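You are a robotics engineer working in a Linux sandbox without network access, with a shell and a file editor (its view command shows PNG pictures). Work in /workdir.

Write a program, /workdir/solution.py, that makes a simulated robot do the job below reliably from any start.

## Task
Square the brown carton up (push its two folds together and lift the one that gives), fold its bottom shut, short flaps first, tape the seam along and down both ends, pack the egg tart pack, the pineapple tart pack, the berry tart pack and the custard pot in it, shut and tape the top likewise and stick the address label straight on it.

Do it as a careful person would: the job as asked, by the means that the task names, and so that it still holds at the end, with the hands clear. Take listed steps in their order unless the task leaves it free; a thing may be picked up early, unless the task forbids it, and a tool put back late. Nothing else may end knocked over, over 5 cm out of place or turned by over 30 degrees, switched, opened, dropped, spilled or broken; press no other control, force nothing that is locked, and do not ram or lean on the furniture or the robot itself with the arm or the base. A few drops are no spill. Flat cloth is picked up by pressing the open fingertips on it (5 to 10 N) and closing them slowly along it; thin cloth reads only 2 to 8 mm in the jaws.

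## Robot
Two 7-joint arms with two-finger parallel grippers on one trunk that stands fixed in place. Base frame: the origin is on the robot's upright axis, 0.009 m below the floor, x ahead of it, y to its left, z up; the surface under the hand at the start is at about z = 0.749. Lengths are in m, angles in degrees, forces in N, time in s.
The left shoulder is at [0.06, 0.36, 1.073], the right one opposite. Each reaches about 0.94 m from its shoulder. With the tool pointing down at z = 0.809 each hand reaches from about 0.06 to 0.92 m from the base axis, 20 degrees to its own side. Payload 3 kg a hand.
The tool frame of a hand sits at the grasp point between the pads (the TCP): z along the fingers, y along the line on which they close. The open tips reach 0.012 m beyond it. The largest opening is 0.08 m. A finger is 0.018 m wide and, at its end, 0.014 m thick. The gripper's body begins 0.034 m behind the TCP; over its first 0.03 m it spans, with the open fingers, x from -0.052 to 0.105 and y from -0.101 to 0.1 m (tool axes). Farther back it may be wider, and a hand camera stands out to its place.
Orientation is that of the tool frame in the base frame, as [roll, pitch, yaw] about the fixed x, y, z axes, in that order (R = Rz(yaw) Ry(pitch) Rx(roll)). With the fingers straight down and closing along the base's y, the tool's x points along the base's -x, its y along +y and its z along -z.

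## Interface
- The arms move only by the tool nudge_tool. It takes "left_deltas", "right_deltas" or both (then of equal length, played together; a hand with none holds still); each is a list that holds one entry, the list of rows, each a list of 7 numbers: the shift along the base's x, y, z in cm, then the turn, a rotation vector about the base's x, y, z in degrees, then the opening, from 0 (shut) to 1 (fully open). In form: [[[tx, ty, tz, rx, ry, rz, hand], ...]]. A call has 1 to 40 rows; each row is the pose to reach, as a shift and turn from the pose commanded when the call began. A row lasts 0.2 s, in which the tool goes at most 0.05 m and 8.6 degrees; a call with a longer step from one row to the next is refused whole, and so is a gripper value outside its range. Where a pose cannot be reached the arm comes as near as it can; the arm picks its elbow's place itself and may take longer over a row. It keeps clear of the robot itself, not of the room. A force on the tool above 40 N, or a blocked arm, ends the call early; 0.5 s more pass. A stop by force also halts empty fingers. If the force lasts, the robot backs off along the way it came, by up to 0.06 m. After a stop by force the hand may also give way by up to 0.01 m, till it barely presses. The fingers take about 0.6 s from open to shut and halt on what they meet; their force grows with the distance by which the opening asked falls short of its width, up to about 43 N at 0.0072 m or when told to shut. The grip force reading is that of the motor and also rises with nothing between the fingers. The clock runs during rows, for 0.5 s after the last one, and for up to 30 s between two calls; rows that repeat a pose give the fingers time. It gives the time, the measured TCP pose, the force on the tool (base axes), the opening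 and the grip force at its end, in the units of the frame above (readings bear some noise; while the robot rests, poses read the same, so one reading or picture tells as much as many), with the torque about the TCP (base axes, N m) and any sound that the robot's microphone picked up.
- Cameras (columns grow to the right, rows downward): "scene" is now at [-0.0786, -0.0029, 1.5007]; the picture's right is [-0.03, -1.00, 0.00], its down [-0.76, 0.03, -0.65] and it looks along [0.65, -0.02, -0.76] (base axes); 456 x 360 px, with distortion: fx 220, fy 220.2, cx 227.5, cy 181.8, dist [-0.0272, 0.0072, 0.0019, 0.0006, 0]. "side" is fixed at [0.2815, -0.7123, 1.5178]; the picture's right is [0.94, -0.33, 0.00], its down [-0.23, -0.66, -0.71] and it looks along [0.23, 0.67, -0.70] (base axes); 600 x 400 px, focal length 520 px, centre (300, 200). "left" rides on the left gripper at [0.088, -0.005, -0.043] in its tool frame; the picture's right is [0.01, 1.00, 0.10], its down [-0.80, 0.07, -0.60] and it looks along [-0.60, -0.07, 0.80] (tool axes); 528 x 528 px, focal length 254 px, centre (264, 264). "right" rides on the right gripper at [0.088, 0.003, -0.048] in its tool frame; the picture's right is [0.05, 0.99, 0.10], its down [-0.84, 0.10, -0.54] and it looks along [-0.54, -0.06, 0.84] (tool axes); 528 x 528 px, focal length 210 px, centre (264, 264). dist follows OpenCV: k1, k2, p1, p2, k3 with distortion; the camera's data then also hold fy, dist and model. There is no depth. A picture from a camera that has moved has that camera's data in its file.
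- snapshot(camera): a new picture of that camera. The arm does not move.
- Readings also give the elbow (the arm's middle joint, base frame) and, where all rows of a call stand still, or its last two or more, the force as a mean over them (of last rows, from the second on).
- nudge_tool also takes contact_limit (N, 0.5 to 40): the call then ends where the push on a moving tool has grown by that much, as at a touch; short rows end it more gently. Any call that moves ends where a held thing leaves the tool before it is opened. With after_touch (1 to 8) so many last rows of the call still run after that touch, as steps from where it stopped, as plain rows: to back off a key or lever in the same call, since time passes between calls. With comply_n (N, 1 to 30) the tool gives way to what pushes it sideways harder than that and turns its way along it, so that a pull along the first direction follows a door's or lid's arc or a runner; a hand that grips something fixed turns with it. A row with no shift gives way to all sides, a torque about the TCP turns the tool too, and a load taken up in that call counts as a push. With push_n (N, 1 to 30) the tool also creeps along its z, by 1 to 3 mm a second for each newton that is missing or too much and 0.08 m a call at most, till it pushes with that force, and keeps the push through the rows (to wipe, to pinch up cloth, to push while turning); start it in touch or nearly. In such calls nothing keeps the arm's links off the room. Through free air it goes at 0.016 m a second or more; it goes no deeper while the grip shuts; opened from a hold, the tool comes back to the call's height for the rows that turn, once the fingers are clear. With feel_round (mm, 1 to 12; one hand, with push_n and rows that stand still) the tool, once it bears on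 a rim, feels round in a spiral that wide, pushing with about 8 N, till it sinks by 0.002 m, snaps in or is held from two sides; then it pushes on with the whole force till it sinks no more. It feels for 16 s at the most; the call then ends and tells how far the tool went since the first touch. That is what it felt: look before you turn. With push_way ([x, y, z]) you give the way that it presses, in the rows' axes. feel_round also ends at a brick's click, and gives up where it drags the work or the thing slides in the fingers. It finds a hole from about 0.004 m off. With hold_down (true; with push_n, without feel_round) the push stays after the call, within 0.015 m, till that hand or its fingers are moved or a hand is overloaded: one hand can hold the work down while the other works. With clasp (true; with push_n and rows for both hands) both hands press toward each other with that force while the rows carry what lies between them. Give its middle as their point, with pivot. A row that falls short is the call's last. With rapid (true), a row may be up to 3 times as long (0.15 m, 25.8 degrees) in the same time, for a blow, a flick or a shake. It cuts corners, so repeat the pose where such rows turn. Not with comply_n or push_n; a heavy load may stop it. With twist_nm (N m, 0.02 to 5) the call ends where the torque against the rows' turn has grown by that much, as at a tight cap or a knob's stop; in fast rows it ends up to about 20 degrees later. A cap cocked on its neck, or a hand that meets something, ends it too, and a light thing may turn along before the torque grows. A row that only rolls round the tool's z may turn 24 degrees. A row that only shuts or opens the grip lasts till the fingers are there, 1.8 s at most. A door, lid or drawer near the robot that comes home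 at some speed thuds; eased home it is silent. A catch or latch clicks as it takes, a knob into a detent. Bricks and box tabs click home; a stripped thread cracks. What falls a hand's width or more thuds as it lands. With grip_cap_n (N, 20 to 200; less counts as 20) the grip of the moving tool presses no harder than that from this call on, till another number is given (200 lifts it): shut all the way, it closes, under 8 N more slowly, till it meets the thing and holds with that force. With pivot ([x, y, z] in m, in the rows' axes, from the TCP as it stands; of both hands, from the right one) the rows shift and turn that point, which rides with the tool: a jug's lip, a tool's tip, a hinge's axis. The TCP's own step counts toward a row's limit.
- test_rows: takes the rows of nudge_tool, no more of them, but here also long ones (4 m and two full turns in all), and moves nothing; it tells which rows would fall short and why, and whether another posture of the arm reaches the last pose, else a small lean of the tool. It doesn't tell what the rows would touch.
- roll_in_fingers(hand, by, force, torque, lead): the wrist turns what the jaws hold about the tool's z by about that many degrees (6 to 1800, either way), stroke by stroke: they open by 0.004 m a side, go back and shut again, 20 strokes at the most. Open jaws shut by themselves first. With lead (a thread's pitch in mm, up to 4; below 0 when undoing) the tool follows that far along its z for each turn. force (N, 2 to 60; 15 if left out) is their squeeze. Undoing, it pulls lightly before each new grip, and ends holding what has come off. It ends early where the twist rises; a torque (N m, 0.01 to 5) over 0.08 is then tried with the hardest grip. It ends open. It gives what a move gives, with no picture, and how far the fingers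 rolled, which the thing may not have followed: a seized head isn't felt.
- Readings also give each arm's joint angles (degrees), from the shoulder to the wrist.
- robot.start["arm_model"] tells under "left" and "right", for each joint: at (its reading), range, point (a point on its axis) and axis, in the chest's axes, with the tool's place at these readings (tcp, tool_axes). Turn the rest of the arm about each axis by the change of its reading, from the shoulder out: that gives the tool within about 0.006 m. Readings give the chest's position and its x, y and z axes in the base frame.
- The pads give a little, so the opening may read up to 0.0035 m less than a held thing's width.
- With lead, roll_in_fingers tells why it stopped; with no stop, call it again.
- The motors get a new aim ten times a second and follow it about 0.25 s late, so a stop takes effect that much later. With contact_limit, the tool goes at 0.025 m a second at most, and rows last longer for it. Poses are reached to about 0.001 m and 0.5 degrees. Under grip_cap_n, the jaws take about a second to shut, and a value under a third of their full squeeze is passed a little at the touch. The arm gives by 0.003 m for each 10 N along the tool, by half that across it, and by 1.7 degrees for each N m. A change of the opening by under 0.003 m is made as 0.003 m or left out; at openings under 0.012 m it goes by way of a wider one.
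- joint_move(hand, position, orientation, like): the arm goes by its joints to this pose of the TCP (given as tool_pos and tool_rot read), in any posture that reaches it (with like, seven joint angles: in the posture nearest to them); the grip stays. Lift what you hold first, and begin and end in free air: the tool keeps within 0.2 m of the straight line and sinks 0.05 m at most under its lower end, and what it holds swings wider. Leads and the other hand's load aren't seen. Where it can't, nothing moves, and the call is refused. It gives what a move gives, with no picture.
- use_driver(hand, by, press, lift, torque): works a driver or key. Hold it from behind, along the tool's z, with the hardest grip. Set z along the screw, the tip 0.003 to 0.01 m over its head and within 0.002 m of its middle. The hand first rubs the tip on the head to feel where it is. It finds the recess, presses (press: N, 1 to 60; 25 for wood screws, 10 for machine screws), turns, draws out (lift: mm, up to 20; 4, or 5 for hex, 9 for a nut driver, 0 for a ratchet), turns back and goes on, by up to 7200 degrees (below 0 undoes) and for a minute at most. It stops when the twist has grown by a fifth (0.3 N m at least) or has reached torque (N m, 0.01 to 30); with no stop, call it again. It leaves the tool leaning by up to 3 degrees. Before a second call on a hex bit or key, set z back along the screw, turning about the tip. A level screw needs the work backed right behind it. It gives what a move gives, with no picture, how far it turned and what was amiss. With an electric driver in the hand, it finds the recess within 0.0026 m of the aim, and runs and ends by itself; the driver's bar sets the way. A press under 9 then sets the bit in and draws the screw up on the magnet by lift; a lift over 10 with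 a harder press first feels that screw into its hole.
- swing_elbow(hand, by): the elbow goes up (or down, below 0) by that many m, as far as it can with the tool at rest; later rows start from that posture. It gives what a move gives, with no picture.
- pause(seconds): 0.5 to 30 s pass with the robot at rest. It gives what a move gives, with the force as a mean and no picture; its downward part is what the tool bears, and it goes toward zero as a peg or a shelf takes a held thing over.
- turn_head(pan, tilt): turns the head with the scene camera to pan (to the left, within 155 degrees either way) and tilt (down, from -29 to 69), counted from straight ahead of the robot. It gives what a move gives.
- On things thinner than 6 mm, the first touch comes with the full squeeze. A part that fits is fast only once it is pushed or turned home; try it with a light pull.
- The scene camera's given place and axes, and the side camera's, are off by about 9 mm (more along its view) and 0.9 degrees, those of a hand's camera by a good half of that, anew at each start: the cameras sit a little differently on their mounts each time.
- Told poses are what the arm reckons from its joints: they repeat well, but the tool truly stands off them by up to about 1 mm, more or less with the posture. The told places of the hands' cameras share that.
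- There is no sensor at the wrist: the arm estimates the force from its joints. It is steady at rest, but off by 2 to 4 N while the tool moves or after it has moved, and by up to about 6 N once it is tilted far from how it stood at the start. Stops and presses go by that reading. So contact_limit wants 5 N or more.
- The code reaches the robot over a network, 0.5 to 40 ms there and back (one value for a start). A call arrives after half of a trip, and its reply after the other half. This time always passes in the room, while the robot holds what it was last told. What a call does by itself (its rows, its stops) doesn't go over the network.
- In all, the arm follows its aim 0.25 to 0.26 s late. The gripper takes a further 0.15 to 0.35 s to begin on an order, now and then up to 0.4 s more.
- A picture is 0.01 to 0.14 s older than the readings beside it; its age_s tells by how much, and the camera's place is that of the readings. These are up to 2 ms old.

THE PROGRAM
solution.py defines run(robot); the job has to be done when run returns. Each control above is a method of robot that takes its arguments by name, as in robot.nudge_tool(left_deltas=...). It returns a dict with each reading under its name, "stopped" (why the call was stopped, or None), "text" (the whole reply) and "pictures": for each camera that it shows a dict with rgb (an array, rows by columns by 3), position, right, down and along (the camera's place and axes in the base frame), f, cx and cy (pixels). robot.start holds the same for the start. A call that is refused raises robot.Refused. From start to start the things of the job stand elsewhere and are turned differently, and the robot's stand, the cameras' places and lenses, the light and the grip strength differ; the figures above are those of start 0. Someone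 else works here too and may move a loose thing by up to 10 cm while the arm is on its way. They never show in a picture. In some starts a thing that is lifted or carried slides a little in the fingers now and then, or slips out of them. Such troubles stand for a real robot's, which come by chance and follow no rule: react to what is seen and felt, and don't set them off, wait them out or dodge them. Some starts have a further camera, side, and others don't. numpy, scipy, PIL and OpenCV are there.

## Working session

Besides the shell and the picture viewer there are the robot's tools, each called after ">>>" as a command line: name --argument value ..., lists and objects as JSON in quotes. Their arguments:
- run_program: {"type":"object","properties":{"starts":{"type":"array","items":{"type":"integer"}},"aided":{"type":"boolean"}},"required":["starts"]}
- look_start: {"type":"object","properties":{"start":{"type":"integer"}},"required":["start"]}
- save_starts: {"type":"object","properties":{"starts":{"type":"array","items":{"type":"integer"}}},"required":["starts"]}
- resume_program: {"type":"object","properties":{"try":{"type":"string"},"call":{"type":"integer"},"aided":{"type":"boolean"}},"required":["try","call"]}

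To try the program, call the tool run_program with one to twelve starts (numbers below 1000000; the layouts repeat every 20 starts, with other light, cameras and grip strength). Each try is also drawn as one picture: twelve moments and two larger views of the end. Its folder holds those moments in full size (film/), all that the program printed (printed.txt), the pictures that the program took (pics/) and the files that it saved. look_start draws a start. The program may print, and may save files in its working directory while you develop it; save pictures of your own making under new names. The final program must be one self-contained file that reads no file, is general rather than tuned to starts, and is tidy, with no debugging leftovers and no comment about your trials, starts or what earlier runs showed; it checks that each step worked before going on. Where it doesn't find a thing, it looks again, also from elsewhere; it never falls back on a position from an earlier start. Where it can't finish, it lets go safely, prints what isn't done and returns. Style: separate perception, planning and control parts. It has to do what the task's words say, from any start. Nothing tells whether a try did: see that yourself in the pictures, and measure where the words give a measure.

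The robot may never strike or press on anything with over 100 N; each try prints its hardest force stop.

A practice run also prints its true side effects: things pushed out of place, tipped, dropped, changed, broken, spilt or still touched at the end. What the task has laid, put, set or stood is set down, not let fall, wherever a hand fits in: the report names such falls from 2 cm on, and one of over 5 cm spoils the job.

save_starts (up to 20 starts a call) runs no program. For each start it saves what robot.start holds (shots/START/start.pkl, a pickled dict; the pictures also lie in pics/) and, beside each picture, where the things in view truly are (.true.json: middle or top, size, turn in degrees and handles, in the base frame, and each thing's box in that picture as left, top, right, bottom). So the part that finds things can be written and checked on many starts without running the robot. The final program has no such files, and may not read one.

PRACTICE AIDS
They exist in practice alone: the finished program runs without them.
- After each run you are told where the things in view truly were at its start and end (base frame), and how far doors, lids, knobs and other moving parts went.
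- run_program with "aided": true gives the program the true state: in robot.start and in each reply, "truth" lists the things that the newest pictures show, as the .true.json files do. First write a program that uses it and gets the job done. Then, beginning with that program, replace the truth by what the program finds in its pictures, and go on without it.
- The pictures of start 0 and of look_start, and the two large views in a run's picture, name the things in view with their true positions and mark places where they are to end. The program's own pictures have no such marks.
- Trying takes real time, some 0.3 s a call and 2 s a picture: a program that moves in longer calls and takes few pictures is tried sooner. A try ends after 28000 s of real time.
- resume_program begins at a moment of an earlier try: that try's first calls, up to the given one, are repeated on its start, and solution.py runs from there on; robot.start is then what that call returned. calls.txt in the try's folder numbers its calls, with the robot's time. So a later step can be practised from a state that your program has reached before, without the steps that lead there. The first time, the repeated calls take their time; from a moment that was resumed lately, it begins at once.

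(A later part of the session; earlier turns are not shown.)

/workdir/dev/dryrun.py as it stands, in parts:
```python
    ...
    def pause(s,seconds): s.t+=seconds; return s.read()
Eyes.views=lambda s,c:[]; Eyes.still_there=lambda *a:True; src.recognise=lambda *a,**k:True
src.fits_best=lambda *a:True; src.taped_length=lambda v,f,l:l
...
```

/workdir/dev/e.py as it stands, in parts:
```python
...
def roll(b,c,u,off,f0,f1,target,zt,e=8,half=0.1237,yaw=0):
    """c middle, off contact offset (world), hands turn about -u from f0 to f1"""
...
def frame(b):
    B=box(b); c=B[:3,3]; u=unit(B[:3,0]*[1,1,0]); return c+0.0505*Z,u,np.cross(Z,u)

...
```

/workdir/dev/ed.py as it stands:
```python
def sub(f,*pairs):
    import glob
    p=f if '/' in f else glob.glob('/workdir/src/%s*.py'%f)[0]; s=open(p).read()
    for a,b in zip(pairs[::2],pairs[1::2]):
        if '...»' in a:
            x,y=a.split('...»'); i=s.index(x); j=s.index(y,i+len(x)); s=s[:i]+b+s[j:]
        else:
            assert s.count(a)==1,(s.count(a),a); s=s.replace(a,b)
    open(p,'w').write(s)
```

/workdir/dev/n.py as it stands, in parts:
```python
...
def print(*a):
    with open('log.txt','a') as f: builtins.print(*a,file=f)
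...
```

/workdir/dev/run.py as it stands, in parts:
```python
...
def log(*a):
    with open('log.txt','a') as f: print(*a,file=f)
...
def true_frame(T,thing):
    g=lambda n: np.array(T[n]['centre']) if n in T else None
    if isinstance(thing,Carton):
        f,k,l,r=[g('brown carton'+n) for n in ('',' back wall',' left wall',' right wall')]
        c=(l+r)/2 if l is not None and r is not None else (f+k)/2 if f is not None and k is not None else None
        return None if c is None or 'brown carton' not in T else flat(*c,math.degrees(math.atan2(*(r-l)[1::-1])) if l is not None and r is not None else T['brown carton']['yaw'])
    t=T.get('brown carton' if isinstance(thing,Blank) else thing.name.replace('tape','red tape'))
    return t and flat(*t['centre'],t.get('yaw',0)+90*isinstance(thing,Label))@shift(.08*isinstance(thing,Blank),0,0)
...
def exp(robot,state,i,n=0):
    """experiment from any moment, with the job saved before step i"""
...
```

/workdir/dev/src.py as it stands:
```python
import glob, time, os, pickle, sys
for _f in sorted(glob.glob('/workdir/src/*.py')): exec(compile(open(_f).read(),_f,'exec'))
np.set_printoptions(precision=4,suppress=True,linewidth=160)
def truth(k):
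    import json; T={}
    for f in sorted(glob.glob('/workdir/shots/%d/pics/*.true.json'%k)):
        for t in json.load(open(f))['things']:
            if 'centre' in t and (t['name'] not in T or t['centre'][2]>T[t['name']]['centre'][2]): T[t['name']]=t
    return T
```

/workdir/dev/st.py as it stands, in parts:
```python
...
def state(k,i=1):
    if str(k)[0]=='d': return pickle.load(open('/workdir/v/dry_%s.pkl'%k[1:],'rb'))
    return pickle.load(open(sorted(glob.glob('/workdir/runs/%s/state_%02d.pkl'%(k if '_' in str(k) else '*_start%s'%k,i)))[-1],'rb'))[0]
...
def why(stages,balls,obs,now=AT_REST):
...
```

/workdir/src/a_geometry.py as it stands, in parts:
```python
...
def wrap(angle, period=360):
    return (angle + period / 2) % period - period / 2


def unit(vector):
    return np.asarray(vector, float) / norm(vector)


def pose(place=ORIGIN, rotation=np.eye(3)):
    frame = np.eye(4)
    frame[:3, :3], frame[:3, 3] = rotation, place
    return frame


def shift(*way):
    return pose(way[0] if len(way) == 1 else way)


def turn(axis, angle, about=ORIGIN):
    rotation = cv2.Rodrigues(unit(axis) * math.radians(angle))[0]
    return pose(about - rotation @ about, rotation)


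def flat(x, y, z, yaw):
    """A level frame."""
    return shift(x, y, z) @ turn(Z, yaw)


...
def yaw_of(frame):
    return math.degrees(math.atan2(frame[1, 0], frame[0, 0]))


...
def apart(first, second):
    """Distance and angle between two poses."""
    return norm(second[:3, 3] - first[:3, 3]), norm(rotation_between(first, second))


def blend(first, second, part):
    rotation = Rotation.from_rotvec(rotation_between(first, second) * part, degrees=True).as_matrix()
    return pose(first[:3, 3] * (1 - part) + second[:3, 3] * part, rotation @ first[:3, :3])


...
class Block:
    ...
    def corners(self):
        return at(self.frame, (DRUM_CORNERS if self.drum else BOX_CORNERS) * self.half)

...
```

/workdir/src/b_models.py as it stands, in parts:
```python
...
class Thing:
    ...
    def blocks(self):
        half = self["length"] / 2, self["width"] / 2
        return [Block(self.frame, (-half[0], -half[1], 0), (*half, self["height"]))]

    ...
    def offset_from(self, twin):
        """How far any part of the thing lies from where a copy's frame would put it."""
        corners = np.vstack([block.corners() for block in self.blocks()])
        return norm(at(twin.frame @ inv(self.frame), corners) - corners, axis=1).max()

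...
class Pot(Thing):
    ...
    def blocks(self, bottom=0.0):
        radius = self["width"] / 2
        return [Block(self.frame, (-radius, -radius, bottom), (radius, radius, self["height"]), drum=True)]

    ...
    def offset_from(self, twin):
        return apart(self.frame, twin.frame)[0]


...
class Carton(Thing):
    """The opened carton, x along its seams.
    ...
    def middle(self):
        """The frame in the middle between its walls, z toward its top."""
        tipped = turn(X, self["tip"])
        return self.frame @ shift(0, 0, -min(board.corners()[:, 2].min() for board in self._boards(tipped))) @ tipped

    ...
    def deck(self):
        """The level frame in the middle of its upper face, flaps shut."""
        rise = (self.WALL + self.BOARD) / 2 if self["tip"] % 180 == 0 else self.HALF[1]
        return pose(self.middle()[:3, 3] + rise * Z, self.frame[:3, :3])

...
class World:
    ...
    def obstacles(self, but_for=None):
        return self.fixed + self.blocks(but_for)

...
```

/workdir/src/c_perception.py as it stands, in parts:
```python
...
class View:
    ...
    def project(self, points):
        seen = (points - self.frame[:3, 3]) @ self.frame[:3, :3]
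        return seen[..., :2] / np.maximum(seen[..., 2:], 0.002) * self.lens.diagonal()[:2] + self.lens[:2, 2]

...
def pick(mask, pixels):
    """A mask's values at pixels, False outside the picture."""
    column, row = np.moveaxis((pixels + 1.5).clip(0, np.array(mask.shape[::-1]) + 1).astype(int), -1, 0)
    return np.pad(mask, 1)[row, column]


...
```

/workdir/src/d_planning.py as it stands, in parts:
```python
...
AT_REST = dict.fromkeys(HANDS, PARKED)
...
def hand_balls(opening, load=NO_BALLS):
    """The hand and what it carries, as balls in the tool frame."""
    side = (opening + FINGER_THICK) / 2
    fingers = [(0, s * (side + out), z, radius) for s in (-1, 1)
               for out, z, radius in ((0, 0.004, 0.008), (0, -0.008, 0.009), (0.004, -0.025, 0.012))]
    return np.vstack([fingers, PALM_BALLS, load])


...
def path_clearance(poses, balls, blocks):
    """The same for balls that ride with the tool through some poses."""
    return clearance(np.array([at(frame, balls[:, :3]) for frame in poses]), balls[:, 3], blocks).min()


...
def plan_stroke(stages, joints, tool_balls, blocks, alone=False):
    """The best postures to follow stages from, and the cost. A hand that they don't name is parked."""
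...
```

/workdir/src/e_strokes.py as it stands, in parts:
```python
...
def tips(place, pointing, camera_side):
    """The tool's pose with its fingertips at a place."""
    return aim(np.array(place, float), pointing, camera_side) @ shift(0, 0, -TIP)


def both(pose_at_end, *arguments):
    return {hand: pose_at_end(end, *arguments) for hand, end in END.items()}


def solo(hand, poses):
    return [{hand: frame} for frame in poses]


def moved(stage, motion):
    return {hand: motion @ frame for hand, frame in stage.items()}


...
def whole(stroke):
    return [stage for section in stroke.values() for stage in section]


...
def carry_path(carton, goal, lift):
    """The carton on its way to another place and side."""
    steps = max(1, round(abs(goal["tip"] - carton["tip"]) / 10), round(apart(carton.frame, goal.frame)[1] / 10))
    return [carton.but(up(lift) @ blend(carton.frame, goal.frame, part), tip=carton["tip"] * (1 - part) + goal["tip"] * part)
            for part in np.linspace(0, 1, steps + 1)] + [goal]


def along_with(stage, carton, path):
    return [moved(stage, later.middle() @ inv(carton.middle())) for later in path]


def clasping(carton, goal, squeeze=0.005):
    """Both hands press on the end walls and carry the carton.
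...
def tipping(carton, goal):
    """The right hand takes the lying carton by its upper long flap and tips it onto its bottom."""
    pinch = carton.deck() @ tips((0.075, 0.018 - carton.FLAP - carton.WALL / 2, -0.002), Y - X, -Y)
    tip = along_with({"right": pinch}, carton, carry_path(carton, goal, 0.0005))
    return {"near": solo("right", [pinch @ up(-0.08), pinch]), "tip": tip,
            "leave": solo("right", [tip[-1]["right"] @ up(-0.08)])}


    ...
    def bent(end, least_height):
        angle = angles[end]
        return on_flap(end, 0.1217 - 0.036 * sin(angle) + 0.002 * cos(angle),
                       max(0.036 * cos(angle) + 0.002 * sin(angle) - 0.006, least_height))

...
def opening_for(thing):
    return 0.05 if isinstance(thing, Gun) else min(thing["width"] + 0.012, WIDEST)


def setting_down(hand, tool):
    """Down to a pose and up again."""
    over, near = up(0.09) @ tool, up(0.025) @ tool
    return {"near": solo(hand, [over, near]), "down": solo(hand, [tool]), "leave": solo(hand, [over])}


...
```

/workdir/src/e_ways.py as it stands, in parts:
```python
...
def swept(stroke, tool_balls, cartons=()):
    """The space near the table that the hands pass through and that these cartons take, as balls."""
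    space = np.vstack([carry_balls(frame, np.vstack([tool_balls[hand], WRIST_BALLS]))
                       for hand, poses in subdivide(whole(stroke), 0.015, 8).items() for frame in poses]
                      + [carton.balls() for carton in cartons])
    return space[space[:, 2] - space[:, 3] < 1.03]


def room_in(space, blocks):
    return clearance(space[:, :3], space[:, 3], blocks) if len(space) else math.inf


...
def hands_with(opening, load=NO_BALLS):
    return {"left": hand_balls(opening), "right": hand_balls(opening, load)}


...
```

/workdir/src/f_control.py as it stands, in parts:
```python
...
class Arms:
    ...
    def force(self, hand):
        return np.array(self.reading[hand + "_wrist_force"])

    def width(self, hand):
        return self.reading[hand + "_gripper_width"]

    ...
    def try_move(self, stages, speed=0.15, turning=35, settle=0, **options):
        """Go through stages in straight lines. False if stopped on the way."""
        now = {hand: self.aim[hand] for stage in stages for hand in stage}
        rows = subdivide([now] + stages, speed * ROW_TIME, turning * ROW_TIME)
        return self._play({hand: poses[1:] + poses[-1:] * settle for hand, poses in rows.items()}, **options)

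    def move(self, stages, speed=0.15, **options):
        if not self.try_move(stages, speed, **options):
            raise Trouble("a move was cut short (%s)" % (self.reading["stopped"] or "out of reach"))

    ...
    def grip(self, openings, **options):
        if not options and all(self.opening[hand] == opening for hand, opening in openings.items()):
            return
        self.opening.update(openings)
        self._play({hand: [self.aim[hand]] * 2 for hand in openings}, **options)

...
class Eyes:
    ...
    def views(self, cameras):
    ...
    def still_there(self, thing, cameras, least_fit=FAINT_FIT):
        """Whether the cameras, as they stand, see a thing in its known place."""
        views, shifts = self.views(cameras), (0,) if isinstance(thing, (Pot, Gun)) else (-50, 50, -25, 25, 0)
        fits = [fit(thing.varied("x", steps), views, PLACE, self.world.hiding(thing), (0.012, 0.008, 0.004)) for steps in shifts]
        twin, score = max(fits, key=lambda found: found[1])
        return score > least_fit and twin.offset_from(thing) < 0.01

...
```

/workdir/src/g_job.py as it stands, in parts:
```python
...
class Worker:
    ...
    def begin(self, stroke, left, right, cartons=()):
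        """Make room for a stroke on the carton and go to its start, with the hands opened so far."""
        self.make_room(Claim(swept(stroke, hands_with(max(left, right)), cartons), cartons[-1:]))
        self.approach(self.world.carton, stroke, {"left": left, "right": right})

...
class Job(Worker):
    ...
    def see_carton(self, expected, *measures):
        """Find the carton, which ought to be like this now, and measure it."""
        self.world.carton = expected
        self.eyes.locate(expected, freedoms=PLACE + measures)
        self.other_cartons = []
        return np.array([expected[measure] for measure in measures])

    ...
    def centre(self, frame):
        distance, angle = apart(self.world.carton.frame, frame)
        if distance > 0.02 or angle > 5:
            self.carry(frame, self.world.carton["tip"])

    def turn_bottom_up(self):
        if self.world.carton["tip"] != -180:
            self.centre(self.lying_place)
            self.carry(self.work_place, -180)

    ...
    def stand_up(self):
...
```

```bash
cd /workdir && python3 - <<'E'
import cv2,numpy as np
for r in ('072_start25','072_start28','072_start31','072_start35','074_start25'):
    im=cv2.imread('runs/%s/ends.png'%r).astype(float); out=[]
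    for k in range(im.shape[1]//120):
        t=im[:,120*k:120*k+120]; q=t[...,0]/t[...,2]; c=np.median(q[:,42:78],1)/np.median(np.hstack([q[:,:28],q[:,92:]]),1); c=c[16:44]
        out.append('%.2f-%.2f'%(c.min(),c.max()))
    print(r,*out)
E
dev/lg 072_start34 1 2 150 | head -24
```

```text
072_start25 0.98-1.02 0.40-0.48 0.98-1.01 0.42-0.49 0.97-1.01 0.30-0.39 0.96-1.01 0.33-0.41 0.96-1.03 0.28-0.40
072_start28 0.22-0.27 0.30-0.34 0.25-0.29 0.36-0.39
072_start31 0.17-0.24 0.36-0.38
072_start35 0.36-0.38 0.45-0.48 0.45-0.49 0.44-0.47
074_start25 0.23-0.26 0.42-0.48
== 1 square the carton up @42 t50 (75s)
 still#48 custard p 0.93 off 1 err -0.5,0.0,-0.0 
 .49 near L[-2,1,0] w65.0 
 still#51 custard p 0.95 off 0 err -0.5,0.0,-0.0 
 .52 expect(not touch(*[down],limit=10 L[-1,0,0] w65.0 
 still#54 custard p 0.68 off 0 err -0.5,0.0,-0.0 
 .55 grip({hand: thing[width] - SQUEEZE L[-1,0,-1] w51.9g8 
 .56 leave L[0,0,-3] w51.9g7 
 .58 near L[-1,0,-1] w51.9g7 
 .59 touch(*[down]) L[0,1,-1] w51.9g8 !{'stopped': 'row 5 (left hand): touch'}
 .60 grip({hand: opening}) L[0,1,-1] w65.0 
 .61 leave]) L[0,2,-1] w65.0 
 see#63 custard p l 0.93 moved 0 err -1.1,0.7,0.0 
 still#70 flat cart 0.72 off 5 err 0.9,-0.9,-0.2 
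 .71 near][:-1]) L[0,0,1] w49.8 R[0,0,-1] w50.0 
 still#75 flat cart 0.54 off 3 err 0.9,-0.9,-0.2 
 .76 near][-1: L[0,1,-1] w49.8 R[0,0,0] w50.0 
 .77 lift L[10,16,-3] w49.8 R[-10,-14,1] w50.0 lw2 
 .78 move(([near] + [lift])[::-1],0.05 L[0,-2,-3] w49.8 R[-1,0,-2] w50.0 lw2 
!! Trouble: the fold does not give.
 .82 world.carton = eyes.locate(world.c L[0,0,-1] w79.9 R[-1,1,0] w79.9 
 see#86 flat cart lrs 0.87 0.87 0.88 0.35 moved 2 err 0.6,-0.4,0.1 
 see#86 flat cart lrs 0.87 0.87 0.87 0.86 moved 0 err 0.6,-0.4,0.1 
 see#86 carton lrs 0.23 0.23 0.19 0.27 moved 0 err 52.4,0.9,0.2 ! FAILED
```

```bash
cd /workdir/dev && python3 - <<'E'
from ed import sub
sub('c','''    """How much of a face's x axis...»

def recognise''','''    """How much of a face's x axis, up to a length, shows tape: of a fuller colour than the card beside it, or glaring."""
    def paleness(view, sideways):
        spots = [[(along, side, 0) for side in sideways] for along in np.arange(0.001, length, 0.002)]
        return 1.01 - np.median(pick(view.hsv[..., 1], view.project(at(face, spots))), axis=1)

    taped = [abs(paleness(view, (-0.012, 0, 0.012)) / paleness(view, (-0.055, -0.04, 0.04, 0.055)) - 1) > 0.2
             for view in views if unit(view.frame[:3, 3] - face[:3, 3]) @ face[:3, 2] > 0.3]
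    return length * np.any(taped, axis=0).mean()
''')
sub('f','''        views = self.views(CAMERAS)
        if not recognise(self.world, carton, views):''','''        views = self.views(HANDS)
        if not recognise(self.world, carton, views):''')
E
cat > /tmp/t6.py <<'E'
import sys; sys.path.insert(0,'/workdir/dev')
from st import *
job=state('072_start34',2); W=job.world; t=W.gun; g=GUN_GRIP
way=[up(h)@t.frame@g for h in (0,.015,.04,.09)]; B=hand_balls(opening_for(t),WRIST_BALLS)
print([round(1000*path_clearance(way,B,o)) for o in (W.fixed[1:],W.carton.blocks())],why(whole(setting_down('right',t.frame@g)),hands_with(.05),W.obstacles()))
b=state('072_start34',1).world.carton; tube=Carton().but(flat(*at(b.frame,0.052,0,0),wrap(yaw_of(b.frame)+90,180)-90)); print(tube.frame[:2,3],W.carton.frame[:2,3],1000*path_clearance(way[:1],B,tube.blocks()))
E
python3 /tmp/t6.py; sed -n '/^def plan_stroke/,/^def [a-z_]*(.*\(route\|leg\)/p' ../src/d_planning.py | head -60
```

```text
[185, -3] 0.18 r[j6=9@6/7 link107 col232 miss0]
[ 0.586  -0.0733] [ 0.5766 -0.0852] 11.907126771469787
def plan_stroke(stages, joints, tool_balls, blocks, alone=False):
    """The best postures to follow stages from, and the cost. A hand that they don't name is parked."""
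    rows = subdivide(stages, 0.04, 10)
    rated = {hand: rate_postures(hand, rows[hand], joints[hand], tool_balls[hand], blocks) for hand in rows}
    if not all(len(costs) for _, costs in rated.values()):
        return None, math.inf
    if alone:
        return {hand: rated[hand][0][0, 0] for hand in rows}, max(rated[hand][1][0] for hand in rows)
    options = {}
    for hand in HANDS:
        tracks, costs = rated.get(hand, (PARKED[None, None], np.zeros(1)))
        count = max(1, int((costs < costs[0] + 0.7).sum()))
        picks = np.unique((np.linspace(0, 1, 16) ** 2 * (count - 1)).astype(int))
        options[hand] = [(tracks[i, 0], costs[i], body_balls(hand, tracks[i], tool_balls[hand])) for i in picks]
    best = None, math.inf
    for left, right in itertools.product(options["left"], options["right"]):
        cost = norm([left[1], right[1], shortfall(gap_between(left[2], right[2]).min() + 0.015, 0.08)], 4)
        if cost < best[1]:
            best = {hand: start for hand, start in zip(HANDS, (left[0], right[0])) if hand in rows}, cost
    return best


def arms_gap(joints, tool_balls):
    return gap_between(*(body_balls(hand, joints[hand], tool_balls[hand]) for hand in HANDS))


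def plan_route(hand, start, goal, tool_balls, other_arm, blocks, caution):
    """Postures that lead from start to goal in straight joint moves, or None.

    They keep margins from the things, the columns and the other arm; only close to its ends a route may be as tight
    as these are. A caution under 1 lessens the margins.
    """
    def room(joints):
        body = body_balls(hand, joints, tool_balls)
        return np.column_stack([clearance(*body, blocks + ROBOT_BLOCKS), column_gap(*body), gap_between(body, other_arm)])

    def free(joints):
        tight = [room_there - 0.003 + 0.001 * caution ** 2 * abs(joints - end).max(1, keepdims=True)
                 for end, room_there in zip(ends, room_at_ends)]
        return (room(joints) >= np.minimum(np.minimum(*tight), caution * np.array([0.035, 0.035, 0.1]))).all(1)

    def leg_is_free(i, j):
        return free(np.linspace(nodes[i], nodes[j], int(abs(nodes[i] - nodes[j]).max() / 2.5) + 2)).all()

    ends = np.array([start, goal])
    room_at_ends, nodes = room(ends), ends
    if leg_is_free(0, 1):
        return [goal]
    raised = [follow(hand, end[None], [shift(0, 0, 0.04 * k) @ tool_pose(hand, end) for k in range(1, 7)])[0][0, 1::2]
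              for end in ends]
    random = np.random.default_rng(0)
    mixes = random.dirichlet((1, 1, 0.7), 90) @ [start, goal, PARKED] + random.normal(0, 18, (90, 7))
    extra = np.clip(np.vstack(raised + [PARKED, mixes]), JOINT_LOW + 6, JOINT_HIGH - 6)
    nodes = np.vstack([ends, extra[free(extra) & (extra[:, 3] > 45)]])
    lengths = norm((nodes[:, None] - nodes) * (1, 1, 1, 1, 0.6, 0.6, 0.4), axis=2) + 20
    checked = set()
    while True:
        total, previous = dijkstra(lengths, indices=1, return_predecessors=True)
        if math.isinf(total[0]):
            return None
```

```bash
cd /workdir/dev && grep -h "skew=" ../runs/07[012]_start*/log.txt | grep -o "moved [0-9]*" | awk '{printf "%s ",$2}'; cat > /tmp/t7.py <<'E'
import sys; sys.path.insert(0,'/workdir/dev')
from st import *
job=state('072_start31',8); W=job.world
def clasp3(carton,goal,phi,yy,zz,squeeze=.005):
    def on_wall(end,gap):
        wall=carton.deck()@shift(end*(carton.HALF[0]+gap),0,0)
        return wall@shift(0,yy,zz)@turn(X,phi)@tips(ORIGIN,-end*X*cos(8)-Z*sin(8),Z)@shift(-FINGER_HALF,0,0)
    near=[moved(both(on_wall,0.035),up(0.07)),both(on_wall,0.015),both(on_wall,0.006)]
    carry=along_with(both(on_wall,-squeeze),carton,carry_path(carton,goal,0.018))
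    off=[along_with(both(on_wall,gap),carton,[goal])[0] for gap in (0.015,0.035)]
    return {"near":near,"carry":carry,"leave":[off[0],moved(off[1],up(0.07))]}
for yaw in (0,-15):
  F=job.work_place@turn(Z,yaw); L=W.carton.but(F@shift(0,.03,0),tip=-270); G=L.but(F,tip=-360)
  for phi in (55,65,75):
    st=clasp3(L,G,phi,-.024,-.04); S=swept(st,hands_with(.04))
    print(yaw,phi,'low %.0f'%(1000*((S[:,2]-S[:,3]).min()-W.height)),'endz %.0f'%(1000*(st['carry'][-1]['left'][2,3]-W.height)),why(whole(st),hands_with(.04),W.fixed))
E
python3 /tmp/t7.py
```

```text
13 10 11 10 11 11 12 15 13 12 11 10 9 15 10 0 55 low 8 endz 71 0.17 l[j5=140@4/18 link96 col143 miss0] r[j2=67@15/18 link68 col279 miss0] gap240@13
0 65 low 20 endz 70 0.18 l[j5=142@4/18 link101 col141 miss0] r[j2=66@15/18 link68 col279 miss0] gap240@13
0 75 low 26 endz 70 0.18 l[j5=141@4/18 link97 col140 miss0] r[j2=65@15/18 link68 col279 miss0] gap240@13
-15 55 low 8 endz 71 0.12 l[j5=124@4/18 link116 col213 miss0] r[j2=54@15/18 link81 col224 miss0] gap240@5
-15 65 low 20 endz 70 0.13 l[j5=122@4/18 link118 col214 miss0] r[j2=54@15/18 link80 col223 miss0] gap240@5
-15 75 low 26 endz 70 0.13 l[j5=126@4/18 link120 col211 miss0] r[j2=53@15/18 link85 col223 miss0] gap240@5
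```

```bash
cd /workdir/dev && python3 - <<'E'
from ed import sub
sub('e_s','''def tipping(...»def splaying''','',
'''-0.02 if carton["tip"] % 180 else -0.04, -0.04) @ turn(X, 45)''','''-0.022 if carton["tip"] % 180 else -0.04, -0.04) @ turn(X, 70 if goal["tip"] == -360 else 45)''')
sub('e_w','''    return [(stroke_of(start, goal)...»

def easiest''','''    return [(clasping(start, goal), hands_with(0.04), carry_path(start, goal, 0)[::3])
            for start, goal in ((tube, tube.but(frame, tip=-180)), (taped, lying), (lying, taped.but(tip=-360)))]
''','''    rolls = {"from": clasping(taped.but(tip=-90), taped)["leave"], "to": clasping(taped, taped.but(tip=-270))["near"]}
''','''    rolls = {"first": clasping(taped.but(tip=-90), taped)["leave"], "second": clasping(taped, taped.but(tip=-270))["near"],
             "third": clasping(taped.but(tip=-270), upright)["leave"]}
''','self.blocks) < 0.008 for','self.blocks) < 0.011 for')
sub('f','''self.try_move([stage], 0.025, contact_limit''','''self.try_move([stage], 0.012, contact_limit''',
'cameras, least_fit=FAINT_FIT):','cameras, least_fit=FAINT_FIT, within=0.01):','twin.offset_from(thing) < 0.01','twin.offset_from(thing) < within')
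sub('g','''    def turn_bottom_up(self):...»    def splay''','''    def roll(self, tip):
        """Give the carton a quarter turn about its seams."""
        if self.world.carton["tip"] != tip:
            self.centre(self.work_place if tip % 180 else self.lying_place)
            self.carry(self.lying_place if tip % 180 else self.work_place, tip)

''','''self.centre(self.lying_place)), ("turn the carton bottom up", self.turn_bottom_up),''','''self.centre(self.lying_place)),
                ("turn the carton bottom up", lambda: self.roll(-180)),''','''self.lay_on_side), ("stand the carton up", self.stand_up)''','''lambda: self.roll(-270)), ("stand the carton up", lambda: self.roll(-360))''',
'''*at(blank.frame, 0.052, 0, 0)''','''*at(blank.frame, 0.063, 0, 0)''',
'''still_there(blank, CAMERAS)''','''still_there(blank, CAMERAS, within=0.025)''')
E
./dr 20 21 22 23 24 25 26 27 28 29 30 31 32 13 34 35 16 17 18 19 | sed 's/^0.._start//'
```

```text
                    ~~~^^^^^^^^^^^^^^^^^^^^^^^^^^^^^^^^^^^^^^^^^^^^^^^^^^^^^^^^^^^^^^^^^^^^^^^^^^^^^^^^^^^^^^^^^^^^^^^^^^^^^^^^^^^^^^^^^^^^^^^^^^^^
  File "/workdir/dev/dryrun.py", line 54, in dry
    try: step()
         ~~~~^^
  File "/workdir/src/g_job.py", line 163, in square
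    self.open_blank()
    ~~~~~~~~~~~~~~~^^
  File "/workdir/src/g_job.py", line 174, in open_blank
    expect(self.eyes.still_there(blank, CAMERAS, within=0.025), "the carton has been moved")
           ~~~~~~~~~~~~~~~~~~~~~^^^^^^^^^^^^^^^^^^^^^^^^^^^^^^
TypeError: <lambda>() got an unexpected keyword argument 'within'
Traceback (most recent call last):
  File "/workdir/dev/dryrun.py", line 62, in <module>
    a=a.split(':'); dry(a[0] if '_' in a[0] else sorted(glob.glob('/workdir/runs/*_start%s/state_01.pkl'%a[0]))[-1].split('/')[-2],*map(int,a[1:]))
                                                 ~~~~~~~~~~~~~~~~~~~~~~~~~~~~~~~~~~~~~~~~~~~~~~~~~~~~~~~~~~~~~~^^^^
IndexError: list index out of range
Traceback (most recent call last):
  File "/workdir/dev/dryrun.py", line 62, in <module>
    a=a.split(':'); dry(a[0] if '_' in a[0] else sorted(glob.glob('/workdir/runs/*_start%s/state_01.pkl'%a[0]))[-1].split('/')[-2],*map(int,a[1:]))
                                                 ~~~~~~~~~~~~~~~~~~~~~~~~~~~~~~~~~~~~~~~~~~~~~~~~~~~~~~~~~~~~~~^^^^
IndexError: list index out of range
Traceback (most recent call last):
  File "/workdir/dev/dryrun.py", line 62, in <module>
    a=a.split(':'); dry(a[0] if '_' in a[0] else sorted(glob.glob('/workdir/runs/*_start%s/state_01.pkl'%a[0]))[-1].split('/')[-2],*map(int,a[1:]))
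                                                 ~~~~~~~~~~~~~~~~~~~~~~~~~~~~~~~~~~~~~~~~~~~~~~~~~~~~~~~~~~~~~~^^^^
IndexError: list index out of range
Traceback (most recent call last):
  File "/workdir/dev/dryrun.py", line 62, in <module>
    a=a.split(':'); dry(a[0] if '_' in a[0] else sorted(glob.glob('/workdir/runs/*_start%s/state_01.pkl'%a[0]))[-1].split('/')[-2],*map(int,a[1:]))
                    ~~~^^^^^^^^^^^^^^^^^^^^^^^^^^^^^^^^^^^^^^^^^^^^^^^^^^^^^^^^^^^^^^^^^^^^^^^^^^^^^^^^^^^^^^^^^^^^^^^^^^^^^^^^^^^^^^^^^^^^^^^^^^^^
  File "/workdir/dev/dryrun.py", line 54, in dry
    try: step()
         ~~~~^^
  File "/workdir/src/g_job.py", line 163, in square
    self.open_blank()
    ~~~~~~~~~~~~~~~^^
  File "/workdir/src/g_job.py", line 174, in open_blank
    expect(self.eyes.still_there(blank, CAMERAS, within=0.025), "the carton has been moved")
           ~~~~~~~~~~~~~~~~~~~~~^^^^^^^^^^^^^^^^^^^^^^^^^^^^^^
TypeError: <lambda>() got an unexpected keyword argument 'within'
```

```bash
cd /workdir/dev && sed -i 's/Eyes.still_there=lambda \*a:True/Eyes.still_there=lambda *a,**k:True/' dryrun.py; ls ../runs/*/state_01.pkl | cut -d/ -f3 | tr '\n' ' '; df -h /workdir | tail -1; ./dr 20 21 22 23 24 25 26 27 28 29 30 31 32 34 35 | sed 's/^0.._start//' | tail -20
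```

```text
060_start13 060_start4 061_start0 061_start1 061_start10 061_start11 061_start2 061_start3 061_start4 061_start5 061_start6 061_start7 061_start8 061_start9 062_start10 062_start13 062_start16 069_start20 069_start21 069_start22 069_start23 069_start24 069_start25 070_start20 070_start24 070_start25 070_start26 070_start27 070_start28 071_start25 071_start26 071_start27 071_start28 071_start29 071_start30 072_start25 072_start28 072_start31 072_start32 072_start34 072_start35 /dev/vda        252G  8.1G   74G  10% /
20 W[-30. -60.] L[ 0. 30.]-64 |1 >egg >tap TROUBLE there is no place for the tape gun <square open_blank begin make_room set_down set_down> t30 (50s)
21 W[  0. -60.] L[ 0. 30.]-64 |1 >tap |6 >tap |8 >egg >pin >ber l-fixed1-4@carry:touch(*[lower], limit= r-fixed2-7@carry:touch(*[lower], limit= l-fixed1-10@carry:move([leave], 0.08) r-fixed2-14@carry:move([leave], 0.08) 22s |12 >ber |16 >tap |19 >tap t839 (89s)
22 W[-30.  -0.] L[ 0. 30.]-64 |1 >tap |2 >cus |6 TROUBLE the work is out of the arms' reach <tape lay_strip approach reach> t212 (40s)
23 W[ 15. -60.] L[ 0. 30.]-64 |1 >cus |3 >tap |6 >tap |8 >pin >ber r-fixed2-6@carry:move([leave], 0.08) 14s |16 >tap |19 >tap t827 (78s)
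24 W[  0. -40.] L[ 0. 30.]-64 |1 >tap |2 >ber |3 >tap |6 >tap |16 >tap |19 >tap t798 (85s)
25 W[ 15. -60.] L[ 0. 10.]-74 |1 >egg >tap |2 >tap |6 >tap |7 >tap |8 >tap TROUBLE there is no place for the tape gun <<lambda> roll carry begin make_room set_down set_down> t381 (65s)
26 W[-15. -60.] L[ 0. 30.]-64 |1 >egg >cus >tap 12s |2 >pin >ber 13s |6 >tap |8 l-fixed1-11@carry:touch(*[lower], limit= l-fixed1-14@carry:move([leave], 0.08) |16 >tap |19 >tap t823 (82s)
27 W[ 15. -60.] L[ 0. 30.]-64 |1 >ber >tap |6 >tap |8 >pin l-fixed1-10@carry:touch(*[lower], limit= l-fixed1-9@carry:move([leave], 0.08) |11 TROUBLE no hand can get at the pineapple tart pack <pack put_in take take expect> t439 (62s)
28 W[  0. -60.] L[ 0. 30.]-64 |1 >tap |3 >tap |6 >tap |8 >tap |16 >tap |19 >tap t784 (77s)
29 W[ 15. -60.] L[ 0. 30.]-64 |1 >cus >tap |2 >egg |6 >tap |8 l-fixed1-9@carry:touch(*[lower], limit= r-fixed2-15@carry:touch(*[lower], limit= l-fixed1-11@carry:move([leave], 0.08) r-fixed2-12@carry:move([leave], 0.08) |16 >tap |18 >tap |19 >tap t813 (76s)
30 W[ 15. -40.] L[ 0. 30.]-64 |1 >ber |6 >tap |8 >pin |10 >egg |16 >tap |19 >tap t774 (46s)
31 W[  0. -20.] L[ 0. 30.]-64 |1 >cus >tap |6 >tap |7 >tap |8 >egg |16 >tap |19 >tap t792 (38s)
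32 W[-15. -20.] L[ 0. 30.]-64 |2 >pin >ber >cus 15s |6 >tap |8 >egg l-fixed1-17@carry:touch(*[lower], limit= r-fixed2-12@carry:touch(*[lower], limit= l-fixed1-19@carry:move([leave], 0.08) r-fixed2-22@carry:move([leave], 0.08) |16 >tap t789 (67s)
34 W[  0. -20.] L[ 0. 30.]-64 |1 >cus >tap |3 >tap |6 >tap |7 >tap |8 >ber |16 >tap |19 >tap t821 (42s)
35 W[ 15. -40.] L[ 0. 30.]-64 |1 >tap |6 >tap |16 >tap |19 >tap t724 (32s)
```

```bash
cd /workdir && grep -h "move(\[tip\]" runs/0[67]*_start*/log.txt | sed 's/move.*turning=25)//; s/{.*row/row/; s/, /,/g' | cut -c1-60 | tr '\n' ';'; cat > solution.py <<'E'
import sys; sys.path.insert(0,'/workdir/dev')
from run import *
def run(robot):
    job,A,W,snap,tr=exp(robot,'072_start31',8,303); carton=W.carton; goal=carton.but(job.work_place,tip=-360); A.opening['right']=0; spy=A.robot; spy.mute=1
    pinch=carton.deck()@tips((0.075,0.018-carton.FLAP-carton.WALL/2,-0.002),Y-X,-Y); path=carry_path(carton,goal,0.0005)
    for st,c in zip(along_with({"right":pinch},carton,path),path):
        ok=A.try_move([st],.1,turning=25); F=true_frame(spy.seen,carton)
        log(c['tip'],A.force('right').round(),'w%.1f'%(1000*A.width('right')),F is not None and ((1000*(F[:3,3]-c.middle()[:3,3])@c.frame[:3,:3]).round(),round(yaw_of(F)-yaw_of(c.frame))),(A.reading['stopped'] or '')[:60])
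E
```

```text
  .264  R[0,1,4] w3.2  ;  .304  R[-3,0,0] w3.5  ;  .263  R[-2,0,9] w3.4  !{'stops so far': '1,the hardest at ;  .263  R[-2,0,-1] w3.4  ;  .268  R[-1,0,11] w3.4  ;  .300  R[-4,-2,2] w3.5  ;  .317  R[-2,-1,5] w3.5  ;  .320  R[0,-2,2] w3.4  !{'stops so far': '1,the hardest at ;  .299  R[2,2,0] w0.0 ftf4 !row 26 (right hand): the held th;  .343  R[1,2,1] w0.0 ftf4 ;  .276  R[0,1,0] w3.3  ;  .347  R[2,2,5] w3.4  ;  .307  R[0,-2,0] w3.4  ;  .312  R[2,1,2] w3.4  ;  .303  R[1,0,1] w3.4  ;  .417  R[0,-1,0] w3.4  ;  .285  R[-1,2,0] w3.3  ;  .304  R[0,1,-1] w3.1 ftf5 !row 27 (right hand): the held t;  .299  R[1,2,-2] w3.5  ;
```

>>> resume_program --try "072_start31" --call 303 --aided true

```text
start 31: the program ran to its end; ended at 465 s after 11 calls; force stops 0; side effects: order carton front top is still touched; order carton right top is still touched; picture: runs/075_start31/film.png
truly, at the start (base frame, m): brown carton middle [0.618, 0.074, 0.734], turned -96.0 degrees; egg tart pack middle [0.453, 0.247, 0.75], turned 69.0 degrees; brown carton inside top [0.574, 0.078, 0.816], turned -96.0 degrees; pineapple tart pack middle [0.699, 0.27, 0.75], turned -73.0 degrees; berry tart pack middle [0.545, 0.286, 0.75], turned -76.0 degrees; custard pot middle [0.785, 0.016, 0.76], turned 150.0 degrees; address label middle [0.846, -0.254, 0.808], turned -120.0 degrees; folded white t-shirt middle [0.606, 0.547, 0.782], turned -89.0 degrees; brown carton back wall middle [0.603, -0.085, 0.744], turned to 178.0 degrees (shut 90.0, open 0.0); brown carton back bottom flap middle [0.512, -0.077, 0.744], turned to 0.0 degrees (shut 90.0, open 0.0); folded white t-shirt middle [0.616, 0.555, 0.761], turned -88.0 degrees; red tape gun middle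 [0.608, -0.269, 0.762], turned -10.0 degrees; folded white t-shirt middle [0.613, 0.545, 0.742], turned -91.0 degrees; brown carton back top flap middle [0.693, -0.094, 0.744], turned to 0.0 degrees (shut 90.0, open 0.0); brown carton left bottom flap middle [0.535, 0.122, 0.741], turned to 0.0 degrees (shut 90.0, open 0.0); brown carton left wall middle [0.622, 0.114, 0.741], turned to 2.0 degrees (shut 90.0, open 0.0)
truly, at the end (base frame, m): brown carton middle [0.633, -0.043, 0.783], turned -69.0 degrees; egg tart pack middle [0.453, 0.247, 0.75], turned 69.0 degrees; brown carton inside top [0.548, -0.075, 0.76], turned -69.0 degrees; pineapple tart pack middle [0.699, 0.27, 0.75], turned -73.0 degrees; berry tart pack middle [0.545, 0.286, 0.75], turned -76.0 degrees; custard pot middle [0.832, 0.052, 0.76], turned 151.0 degrees; address label middle [0.846, -0.254, 0.808], turned -120.0 degrees; brown carton right top flap middle [0.623, -0.178, 0.888], turned to -0.1 degrees (shut 90.0, open 0.0); brown carton front top flap middle [0.642, -0.04, 0.872], turned to 18.9 degrees (shut 90.0, open 0.0); brown carton right wall middle [0.602, -0.186, 0.803], turned to 89.2 degrees (shut 90.0, open 0.0); brown carton back top flap middle [0.508, -0.093, 0.912], turned to 0.8 degrees (shut 90.0, open 0.0); brown carton right bottom flap middle [0.577, -0.152, 0.758], turned to 89.9 degrees (shut 90.0, open 0.0); brown carton front bottom flap middle [0.584, -0.062, 0.744], turned to 90.2 degrees (shut 90.0, open 0.0); brown carton back wall middle [0.486, -0.101, 0.824], turned to 90.8 degrees (shut 90.0, open 0.0); brown carton left top flap middle [0.536, 0.05, 0.888], turned to 0.0 degrees (shut 90.0, open 0.0); brown carton back bottom flap middle [0.51,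 -0.092, 0.765], turned to 90.2 degrees (shut 90.0, open 0.0)
truly, parts that move: brown carton back wall turns from 90 (shut) to 0 (open) degrees: 178 at the start, 45 to 178 on the way, 90.8 at the end; brown carton back bottom flap turns from 90 (shut) to 0 (open) degrees: 0 at the start, 0 to 90.3 on the way, 90.2 at the end; brown carton back top flap turns from 90 (shut) to 0 (open) degrees: 0 at the start, 0 to 1 on the way, 0.8 at the end; brown carton left bottom flap turns from 90 (shut) to 0 (open) degrees: 0 at the start, 0 to 145 on the way, 89.9 at the end; brown carton left wall turns from 90 (shut) to 0 (open) degrees: 2 at the start, 2 to 135 on the way, 89.2 at the end; brown carton front bottom flap turns from 90 (shut) to 0 (open) degrees: 0 at the start, 0 to 90.3 on the way, 90.2 at the end; brown carton left top flap turns from 90 (shut) to 0 (open) degrees: 0 at the start, 0 to 0 on the way, 0 at the end; brown carton front top flap turns from 90 (shut) to 0 (open) degrees: 0 at the start, -5.9 to 18.9 on the way, 18.9 at the end
```

```bash
cd /workdir; cut -c1-130 runs/$(ls runs | tail -1)/log.txt
```

```text
-270.0 [-1. -0.  0.] w3.4 (array([-0.,  1., -2.]), 0) 
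-280.0 [ 1.  2. -0.] w3.4 (array([-2.,  2., -2.]), 0) 
-290.0 [-0.  1. -3.] w3.4 (array([-1.,  4., -2.]), 0) 
-300.0 [ 0. -0. -2.] w3.4 (array([-1.,  7., -2.]), 0) 
-310.0 [-1.  1.  2.] w3.6 (array([ 0., 16.,  0.]), 0) 
-320.0 [-0.  3.  7.] w5.2 (array([-0., 27.,  3.]), 0) 
-330.0 [ 2.  2. 11.] w9.1 (array([ 0., 41.,  7.]), 0) 
-340.0 [ 5.  2. 16.] w13.5 (array([ 2., 58., 11.]), -1) 
-350.0 [-0.  1. -1.] w0.0 (array([ -2.,  -7., -15.]), -4) stopped in row 3 (right hand): the held thing left the tool;
-360.0 [ 2. -2. 34.] w0.0 (array([-1., 13., 17.]), -5) 
-360 [ 3. -2. 35.] w0.0 (array([-0., 13., 18.]), -5) 
```

```bash
cd /workdir/dev; python3 - <<'E'
from ed import sub
sub('e_s','''        if goal["tip"] != carton["tip"]:
            hold...»        elif''','''        if goal["tip"] != carton["tip"]:
            side, roll = {-180: (-0.02, 45), -270: (-0.04, 45), -360: (-0.037, 78)}[goal["tip"]]
            hold = shift(0, side, -0.04) @ turn(X, roll)
''','hold = up(-0.03)','hold = up(-0.016)')
E
cat > /tmp/t8.py <<'E'
import sys; sys.path.insert(0,'/workdir/dev')
from st import *
for k in (20,21,22,23,25,26,27,29,32):
    W=state(k).world; b=W.fixed[1]; c=b.corners(); out='%d shirts x%.2f y%.2f h%.0f feeder h%.0f'%(k,c[:,0].min(),c[:,1].min(),1000*(c[:,2].max()-W.height),1000*(W.fixed[2].corners()[:,2].max()-W.height))
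    for y,yaw in ((0,0),(-.04,0),(0,-8)):
        F=up(W.height)@WORK_PLACE@flat(0,y,0,yaw); t=Carton().but(F,tip=-270).bent('bottom',x=90,y=90); st={'a':clasping(t,t.but(tip=-360))['leave']}; S=swept(st,hands_with(.04))
        out+=' | %s'%[round(1000*room_in(S,[b])) for b in W.fixed[:3]]+' %.2f'%plan_stroke(whole(st),AT_REST,hands_with(.04),W.fixed)[1]
    print(out)
E
python3 /tmp/t8.py; grep -n -A14 "^def body_balls" ../src/d_planning.py; grep -n -i -B1 -A3 "shirt\|beyond" ../src/c_perception.py
```

```text
20 shirts x0.20 y0.31 h60 feeder h75 | [39, 13, -20] 0.15 | [39, 21, -18] 0.14 | [39, 9, -20] 0.14
21 shirts x0.30 y0.26 h60 feeder h75 | [39, 5, -15] 0.15 | [39, 5, -8] 0.14 | [39, 1, -4] 0.14
22 shirts x0.29 y0.26 h60 feeder h75 | [39, 8, -23] 0.40 | [39, 17, -20] 0.14 | [39, 5, -20] 0.14
23 shirts x0.35 y0.23 h60 feeder h75 | [39, 6, -10] 0.15 | [39, 13, 0] 0.14 | [39, 5, 7] 0.14
25 shirts x0.20 y0.44 h60 feeder h75 | [39, 117, -24] 0.15 | [39, 131, -17] 0.14 | [39, 107, -23] 0.14
26 shirts x0.30 y0.19 h60 feeder h75 | [39, -1, -10] 0.15 | [39, 2, -1] 0.14 | [39, -1, 4] 0.14
27 shirts x0.39 y0.19 h60 feeder h75 | [39, -1, -7] 0.15 | [39, 0, 10] 0.14 | [39, -3, 20] 0.14
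29 shirts x0.22 y0.25 h60 feeder h75 | [39, -1, -12] 0.15 | [39, 2, -8] 0.14 | [39, -1, -2] 0.14
32 shirts x0.34 y0.16 h60 feeder h75 | [39, -6, -8] 0.26 | [39, -1, -10] 0.14 | [39, -8, -10] 0.14
118:def body_balls(hand, joints, tool_balls):
119-    """Centres (..., n, 3) and radii of the balls that stand for an arm and its hand."""
120-    tcp, axes, points, hinges = forward(hand, joints.reshape(-1, 7))
121-    shoulder, elbow, wrist = points[:, 0], points[:, 3], points[:, 4]
122-    upper, fore, elbow_axis, wrist_axis = MIRROR[hand] * hinges[:, 2], MIRROR[hand] * hinges[:, 4], hinges[:, 3], hinges[:, 5]
123-    arm = [shoulder + 0.12 * upper, shoulder + 0.22 * upper, elbow + 0.045 * elbow_axis, elbow - 0.045 * elbow_axis]
124-    arm += [wrist - back * fore - out * wrist_axis for back, out in
125-            ((0.3, 0), (0.23, 0), (0.18, 0.04), (0.12, 0.08), (0.07, 0.09), (0, 0.072), (0, 0.02), (0, 0))]
126-    arm += [tcp - back * axes[:, :, 2] for back in (0.242, 0.192, 0.142)]
127-    centres = np.concatenate([np.stack(arm, 1), tcp[:, None] + tool_balls[:, :3] @ axes.transpose(0, 2, 1)], 1)
128-    return centres.reshape(joints.shape[:-1] + (-1, 3)), np.concatenate([ARM_RADII, tool_balls[:, 3]])
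129-
130-
131-def gap_between(first, second):
132-    """The least distance between two sets of body balls."""
```

```bash
cd /workdir/dev; python3 - <<'E'
from ed import sub
sub('e_s','''    They point down, unless flaps...»def splaying''','''    They point down, unless flaps stand in their way or they are to roll it by a quarter turn. Where level hands
    would come too low, they slope; then they find no friction, and only shove the carton over the table.
    """
    def on_wall(end, gap):
        wall = carton.deck() @ shift(end * (carton.HALF[0] + gap), 0, 0)
        if goal["tip"] != carton["tip"]:
            hold = shift(0, -0.02 if carton["tip"] % 180 else -0.04, -0.04) @ turn(X, 45)
        elif carton["tip"] % 180 == 0 and carton[carton.upper_end() + "+y"] < 80:
            hold = up(-0.03)
        else:
            return wall @ tips((0, 0, -0.03), -Z - 0.05 * end * X, end * X) @ shift(FINGER_HALF, 0, 0)
        return wall @ hold @ tips(ORIGIN, -end * X * cos(slope) - Z * sin(slope), Z) @ shift(-FINGER_HALF, 0, 0)

    slope, lift = (30, 0) if carton.stands_open() else (8, 0.018)
    near = [moved(both(on_wall, 0.035), up(0.07)), both(on_wall, 0.015), both(on_wall, 0.006)]
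    carry = along_with(both(on_wall, -squeeze), carton, carry_path(carton, goal, lift))
    off = [along_with(both(on_wall, gap), carton, [goal])[0] for gap in (0.015, 0.035)]
    return {"near": near, "squeeze": [both(on_wall, -squeeze)], "carry": carry[:-1], "lower": carry[-1:],
            "leave": [off[0], moved(off[1], up(0.07))]}


def tipping_path(carton, goal):
    """The lying carton is raised a little, towed until its lower edge is in place, and tipped over that edge."""
    def on_edge(frame, angle):
        rise = (carton.WALL + carton.BOARD) / 2
        return carton.but(frame @ shift(0, carton.HALF[1] * sin(angle) + rise * (1 - cos(angle)), 0), tip=-270 - angle)

    towed = goal.frame @ inv(on_edge(pose(), 90).frame)
    return ([on_edge(blend(carton.frame, towed, part), 6 + 14 * part) for part in np.linspace(0, 1, 4)]
            + [on_edge(towed, angle) for angle in range(30, 91, 10)])


def tipping(carton, goal):
    """The right hand takes the lying carton by its upper long flap and tips it onto its bottom."""
    pinch = carton.deck() @ tips((0.075, 0.018 - carton.FLAP - carton.WALL / 2, -0.002), Y - X, -Y)
    tip = along_with({"right": pinch}, carton, tipping_path(carton, goal))
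    return {"near": solo("right", [pinch @ up(-0.08), pinch]), "tip": tip,
            "leave": solo("right", [tip[-1]["right"] @ up(-0.08)])}


''')
sub('b','''    def upper_end(self):''','''    def stands_open(self):
        return self["tip"] == -360 and self["top+y"] < 80

    def upper_end(self):''')
sub('e_w','''    return [(clasping(start, goal), hands_with(0.04)...»

def easiest''','''    upright = taped.but(tip=-360)
    return [*((clasping(start, goal), hands_with(0.04), carry_path(start, goal, 0)[::3])
              for start, goal in ((tube, tube.but(frame, tip=-180)), (taped, lying))),
            (tipping(lying, upright), hands_with(0.04), tipping_path(lying, upright)[::3])]
''','''["near"],
             "third": clasping(taped.but(tip=-270), upright)["leave"]}''','''["near"]}''')
sub('g','''("stand the carton up", lambda: self.roll(-360))''','''("stand the carton up", self.stand_up)''',
'''    def splay(self):''','''    def stand_up(self):
        if self.world.carton["tip"] == -360:
            return
        self.centre(self.lying_place)
        arms, carton = self.arms, self.world.carton
        goal = carton.but(self.work_place, tip=-360)
        stroke = tipping(carton, goal)
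        self.begin(stroke, WIDEST, 0.03, tipping_path(carton, goal))
        arms.move(stroke["near"], 0.06)
        arms.grip({"right": 0}, grip_cap_n=20)
        self.other_cartons = [carton, goal]
        try:
            arms.move(stroke["tip"], 0.08, turning=25)
        finally:
            arms.grip({"right": 0.02})
        arms.move(stroke["leave"])
        self.see_carton(goal)

    def splay(self):''',
'''        distance, angle = apart(self.world.carton.frame, frame)
        if distance > 0.02 or angle > 5:
            self.carry(frame, self.world.carton["tip"])
''','''        carton = self.world.carton
        if carton.stands_open():
            frame = frame @ shift(0, at(inv(frame), carton.frame[:3, 3])[1], 0)
        distance, angle = apart(carton.frame, frame)
        if distance > 0.02 or angle > 5:
            self.carry(frame, carton["tip"])
''','''16 if self.world.packed else 11''','''4 if carton.stands_open() else 16 if self.world.packed else 11''')
E
cat > /tmp/t8.py <<'E'
import sys; sys.path.insert(0,'/workdir/dev')
from st import *
W=state(31).world
for x,y in ((0,0),(0,-.04),(-.015,-.06),(.015,-.04),(0,.02)):
    F=up(W.height)@WORK_PLACE@flat(x,y,0,0); t=Carton().but(F@shift(0,.03,0),tip=-270).bent('bottom',x=90,y=90); print(x,y,why(whole(tipping(t,t.but(F,tip=-360))),hands_with(.04),W.fixed))
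E
python3 /tmp/t8.py
```

```text
0 0 0.60 r[j4=164@8/25 link178 col16 miss0]
0 -0.04 1.80 r[j4=170@8/25 link153 col-14 miss0]
-0.015 -0.06 2.79 r[j4=180@8/25 link34 col-3 miss0]
0.015 -0.04 1.38 r[j4=168@8/25 link92 col-4 miss0]
0 0.02 0.30 r[j4=161@8/25 link169 col32 miss0]
```

```bash
cd /workdir/dev && cat > /tmp/t8.py <<'E'
import sys; sys.path.insert(0,'/workdir/dev')
from st import *
W=state(31).world
def tp(carton,goal,hand,px,k,cam):
    pinch=carton.deck()@tips((px,0.018-carton.FLAP-carton.WALL/2,-0.002),Y-k*X,cam)
    tip=along_with({hand:pinch},carton,tipping_path(carton,goal))
    return solo(hand,[pinch@up(-.08),pinch])+tip+solo(hand,[tip[-1][hand]@up(-.08)])
for hand,px,k,cam in (('left',-.075,-1,-Y),('left',-.09,-1.7,-Y),('right',.09,1.7,-Y),('right',.1,3,-Y),('left',0,0,-X),('right',0,0,X)):
  out=[]
  for x,y in ((0,0),(0,-.04),(-.015,-.06)):
    F=up(W.height)@WORK_PLACE@flat(x,y,0,0); t=Carton().but(F@shift(0,.03,0),tip=-270).bent('bottom',x=90,y=90); out.append(why(tp(t,t.but(F,tip=-360),hand,px,k,cam),hands_with(.04),W.fixed).replace(' miss0',''))
  print(hand,px,k,*out)
E
python3 /tmp/t8.py
```

```text
left -0.075 -1 0.49 l[j6=-21@24/25 link136 col85] 0.34 l[j6=-16@24/25 link103 col84] 0.36 l[j5=-147@2/25 link80 col68]
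left -0.09 -1.7 5.65 l[j5=-184@22/25 link-52 col70] 1.66 l[j5=-168@2/25 link139 col49] 1.43 l[j5=-165@2/25 link115 col30]
right 0.09 1.7 0.10 r[j4=153@8/25 link169 col76] 0.10 r[j4=158@8/25 link176 col53] 0.24 r[j4=162@8/25 link181 col32]
right 0.1 3 0.12 r[j4=72@24/25 link164 col126] 0.11 r[j4=84@24/25 link173 col106] 0.10 r[j4=153@8/25 link176 col88]
left 0 0 1.76 l[j2=46@0/25 link28 col-13] 4.25 l[j2=47@0/25 link31 col-51] 5.26 l[j2=78@22/25 link73 col-62]
right 0 0 20.43 r[j6=-100@24/25 link4 col-13 miss28] 19.92 r[j5=246@24/25 link3 col-51] 15.37 r[j5=228@24/25 link-53 col-62 miss2]
```

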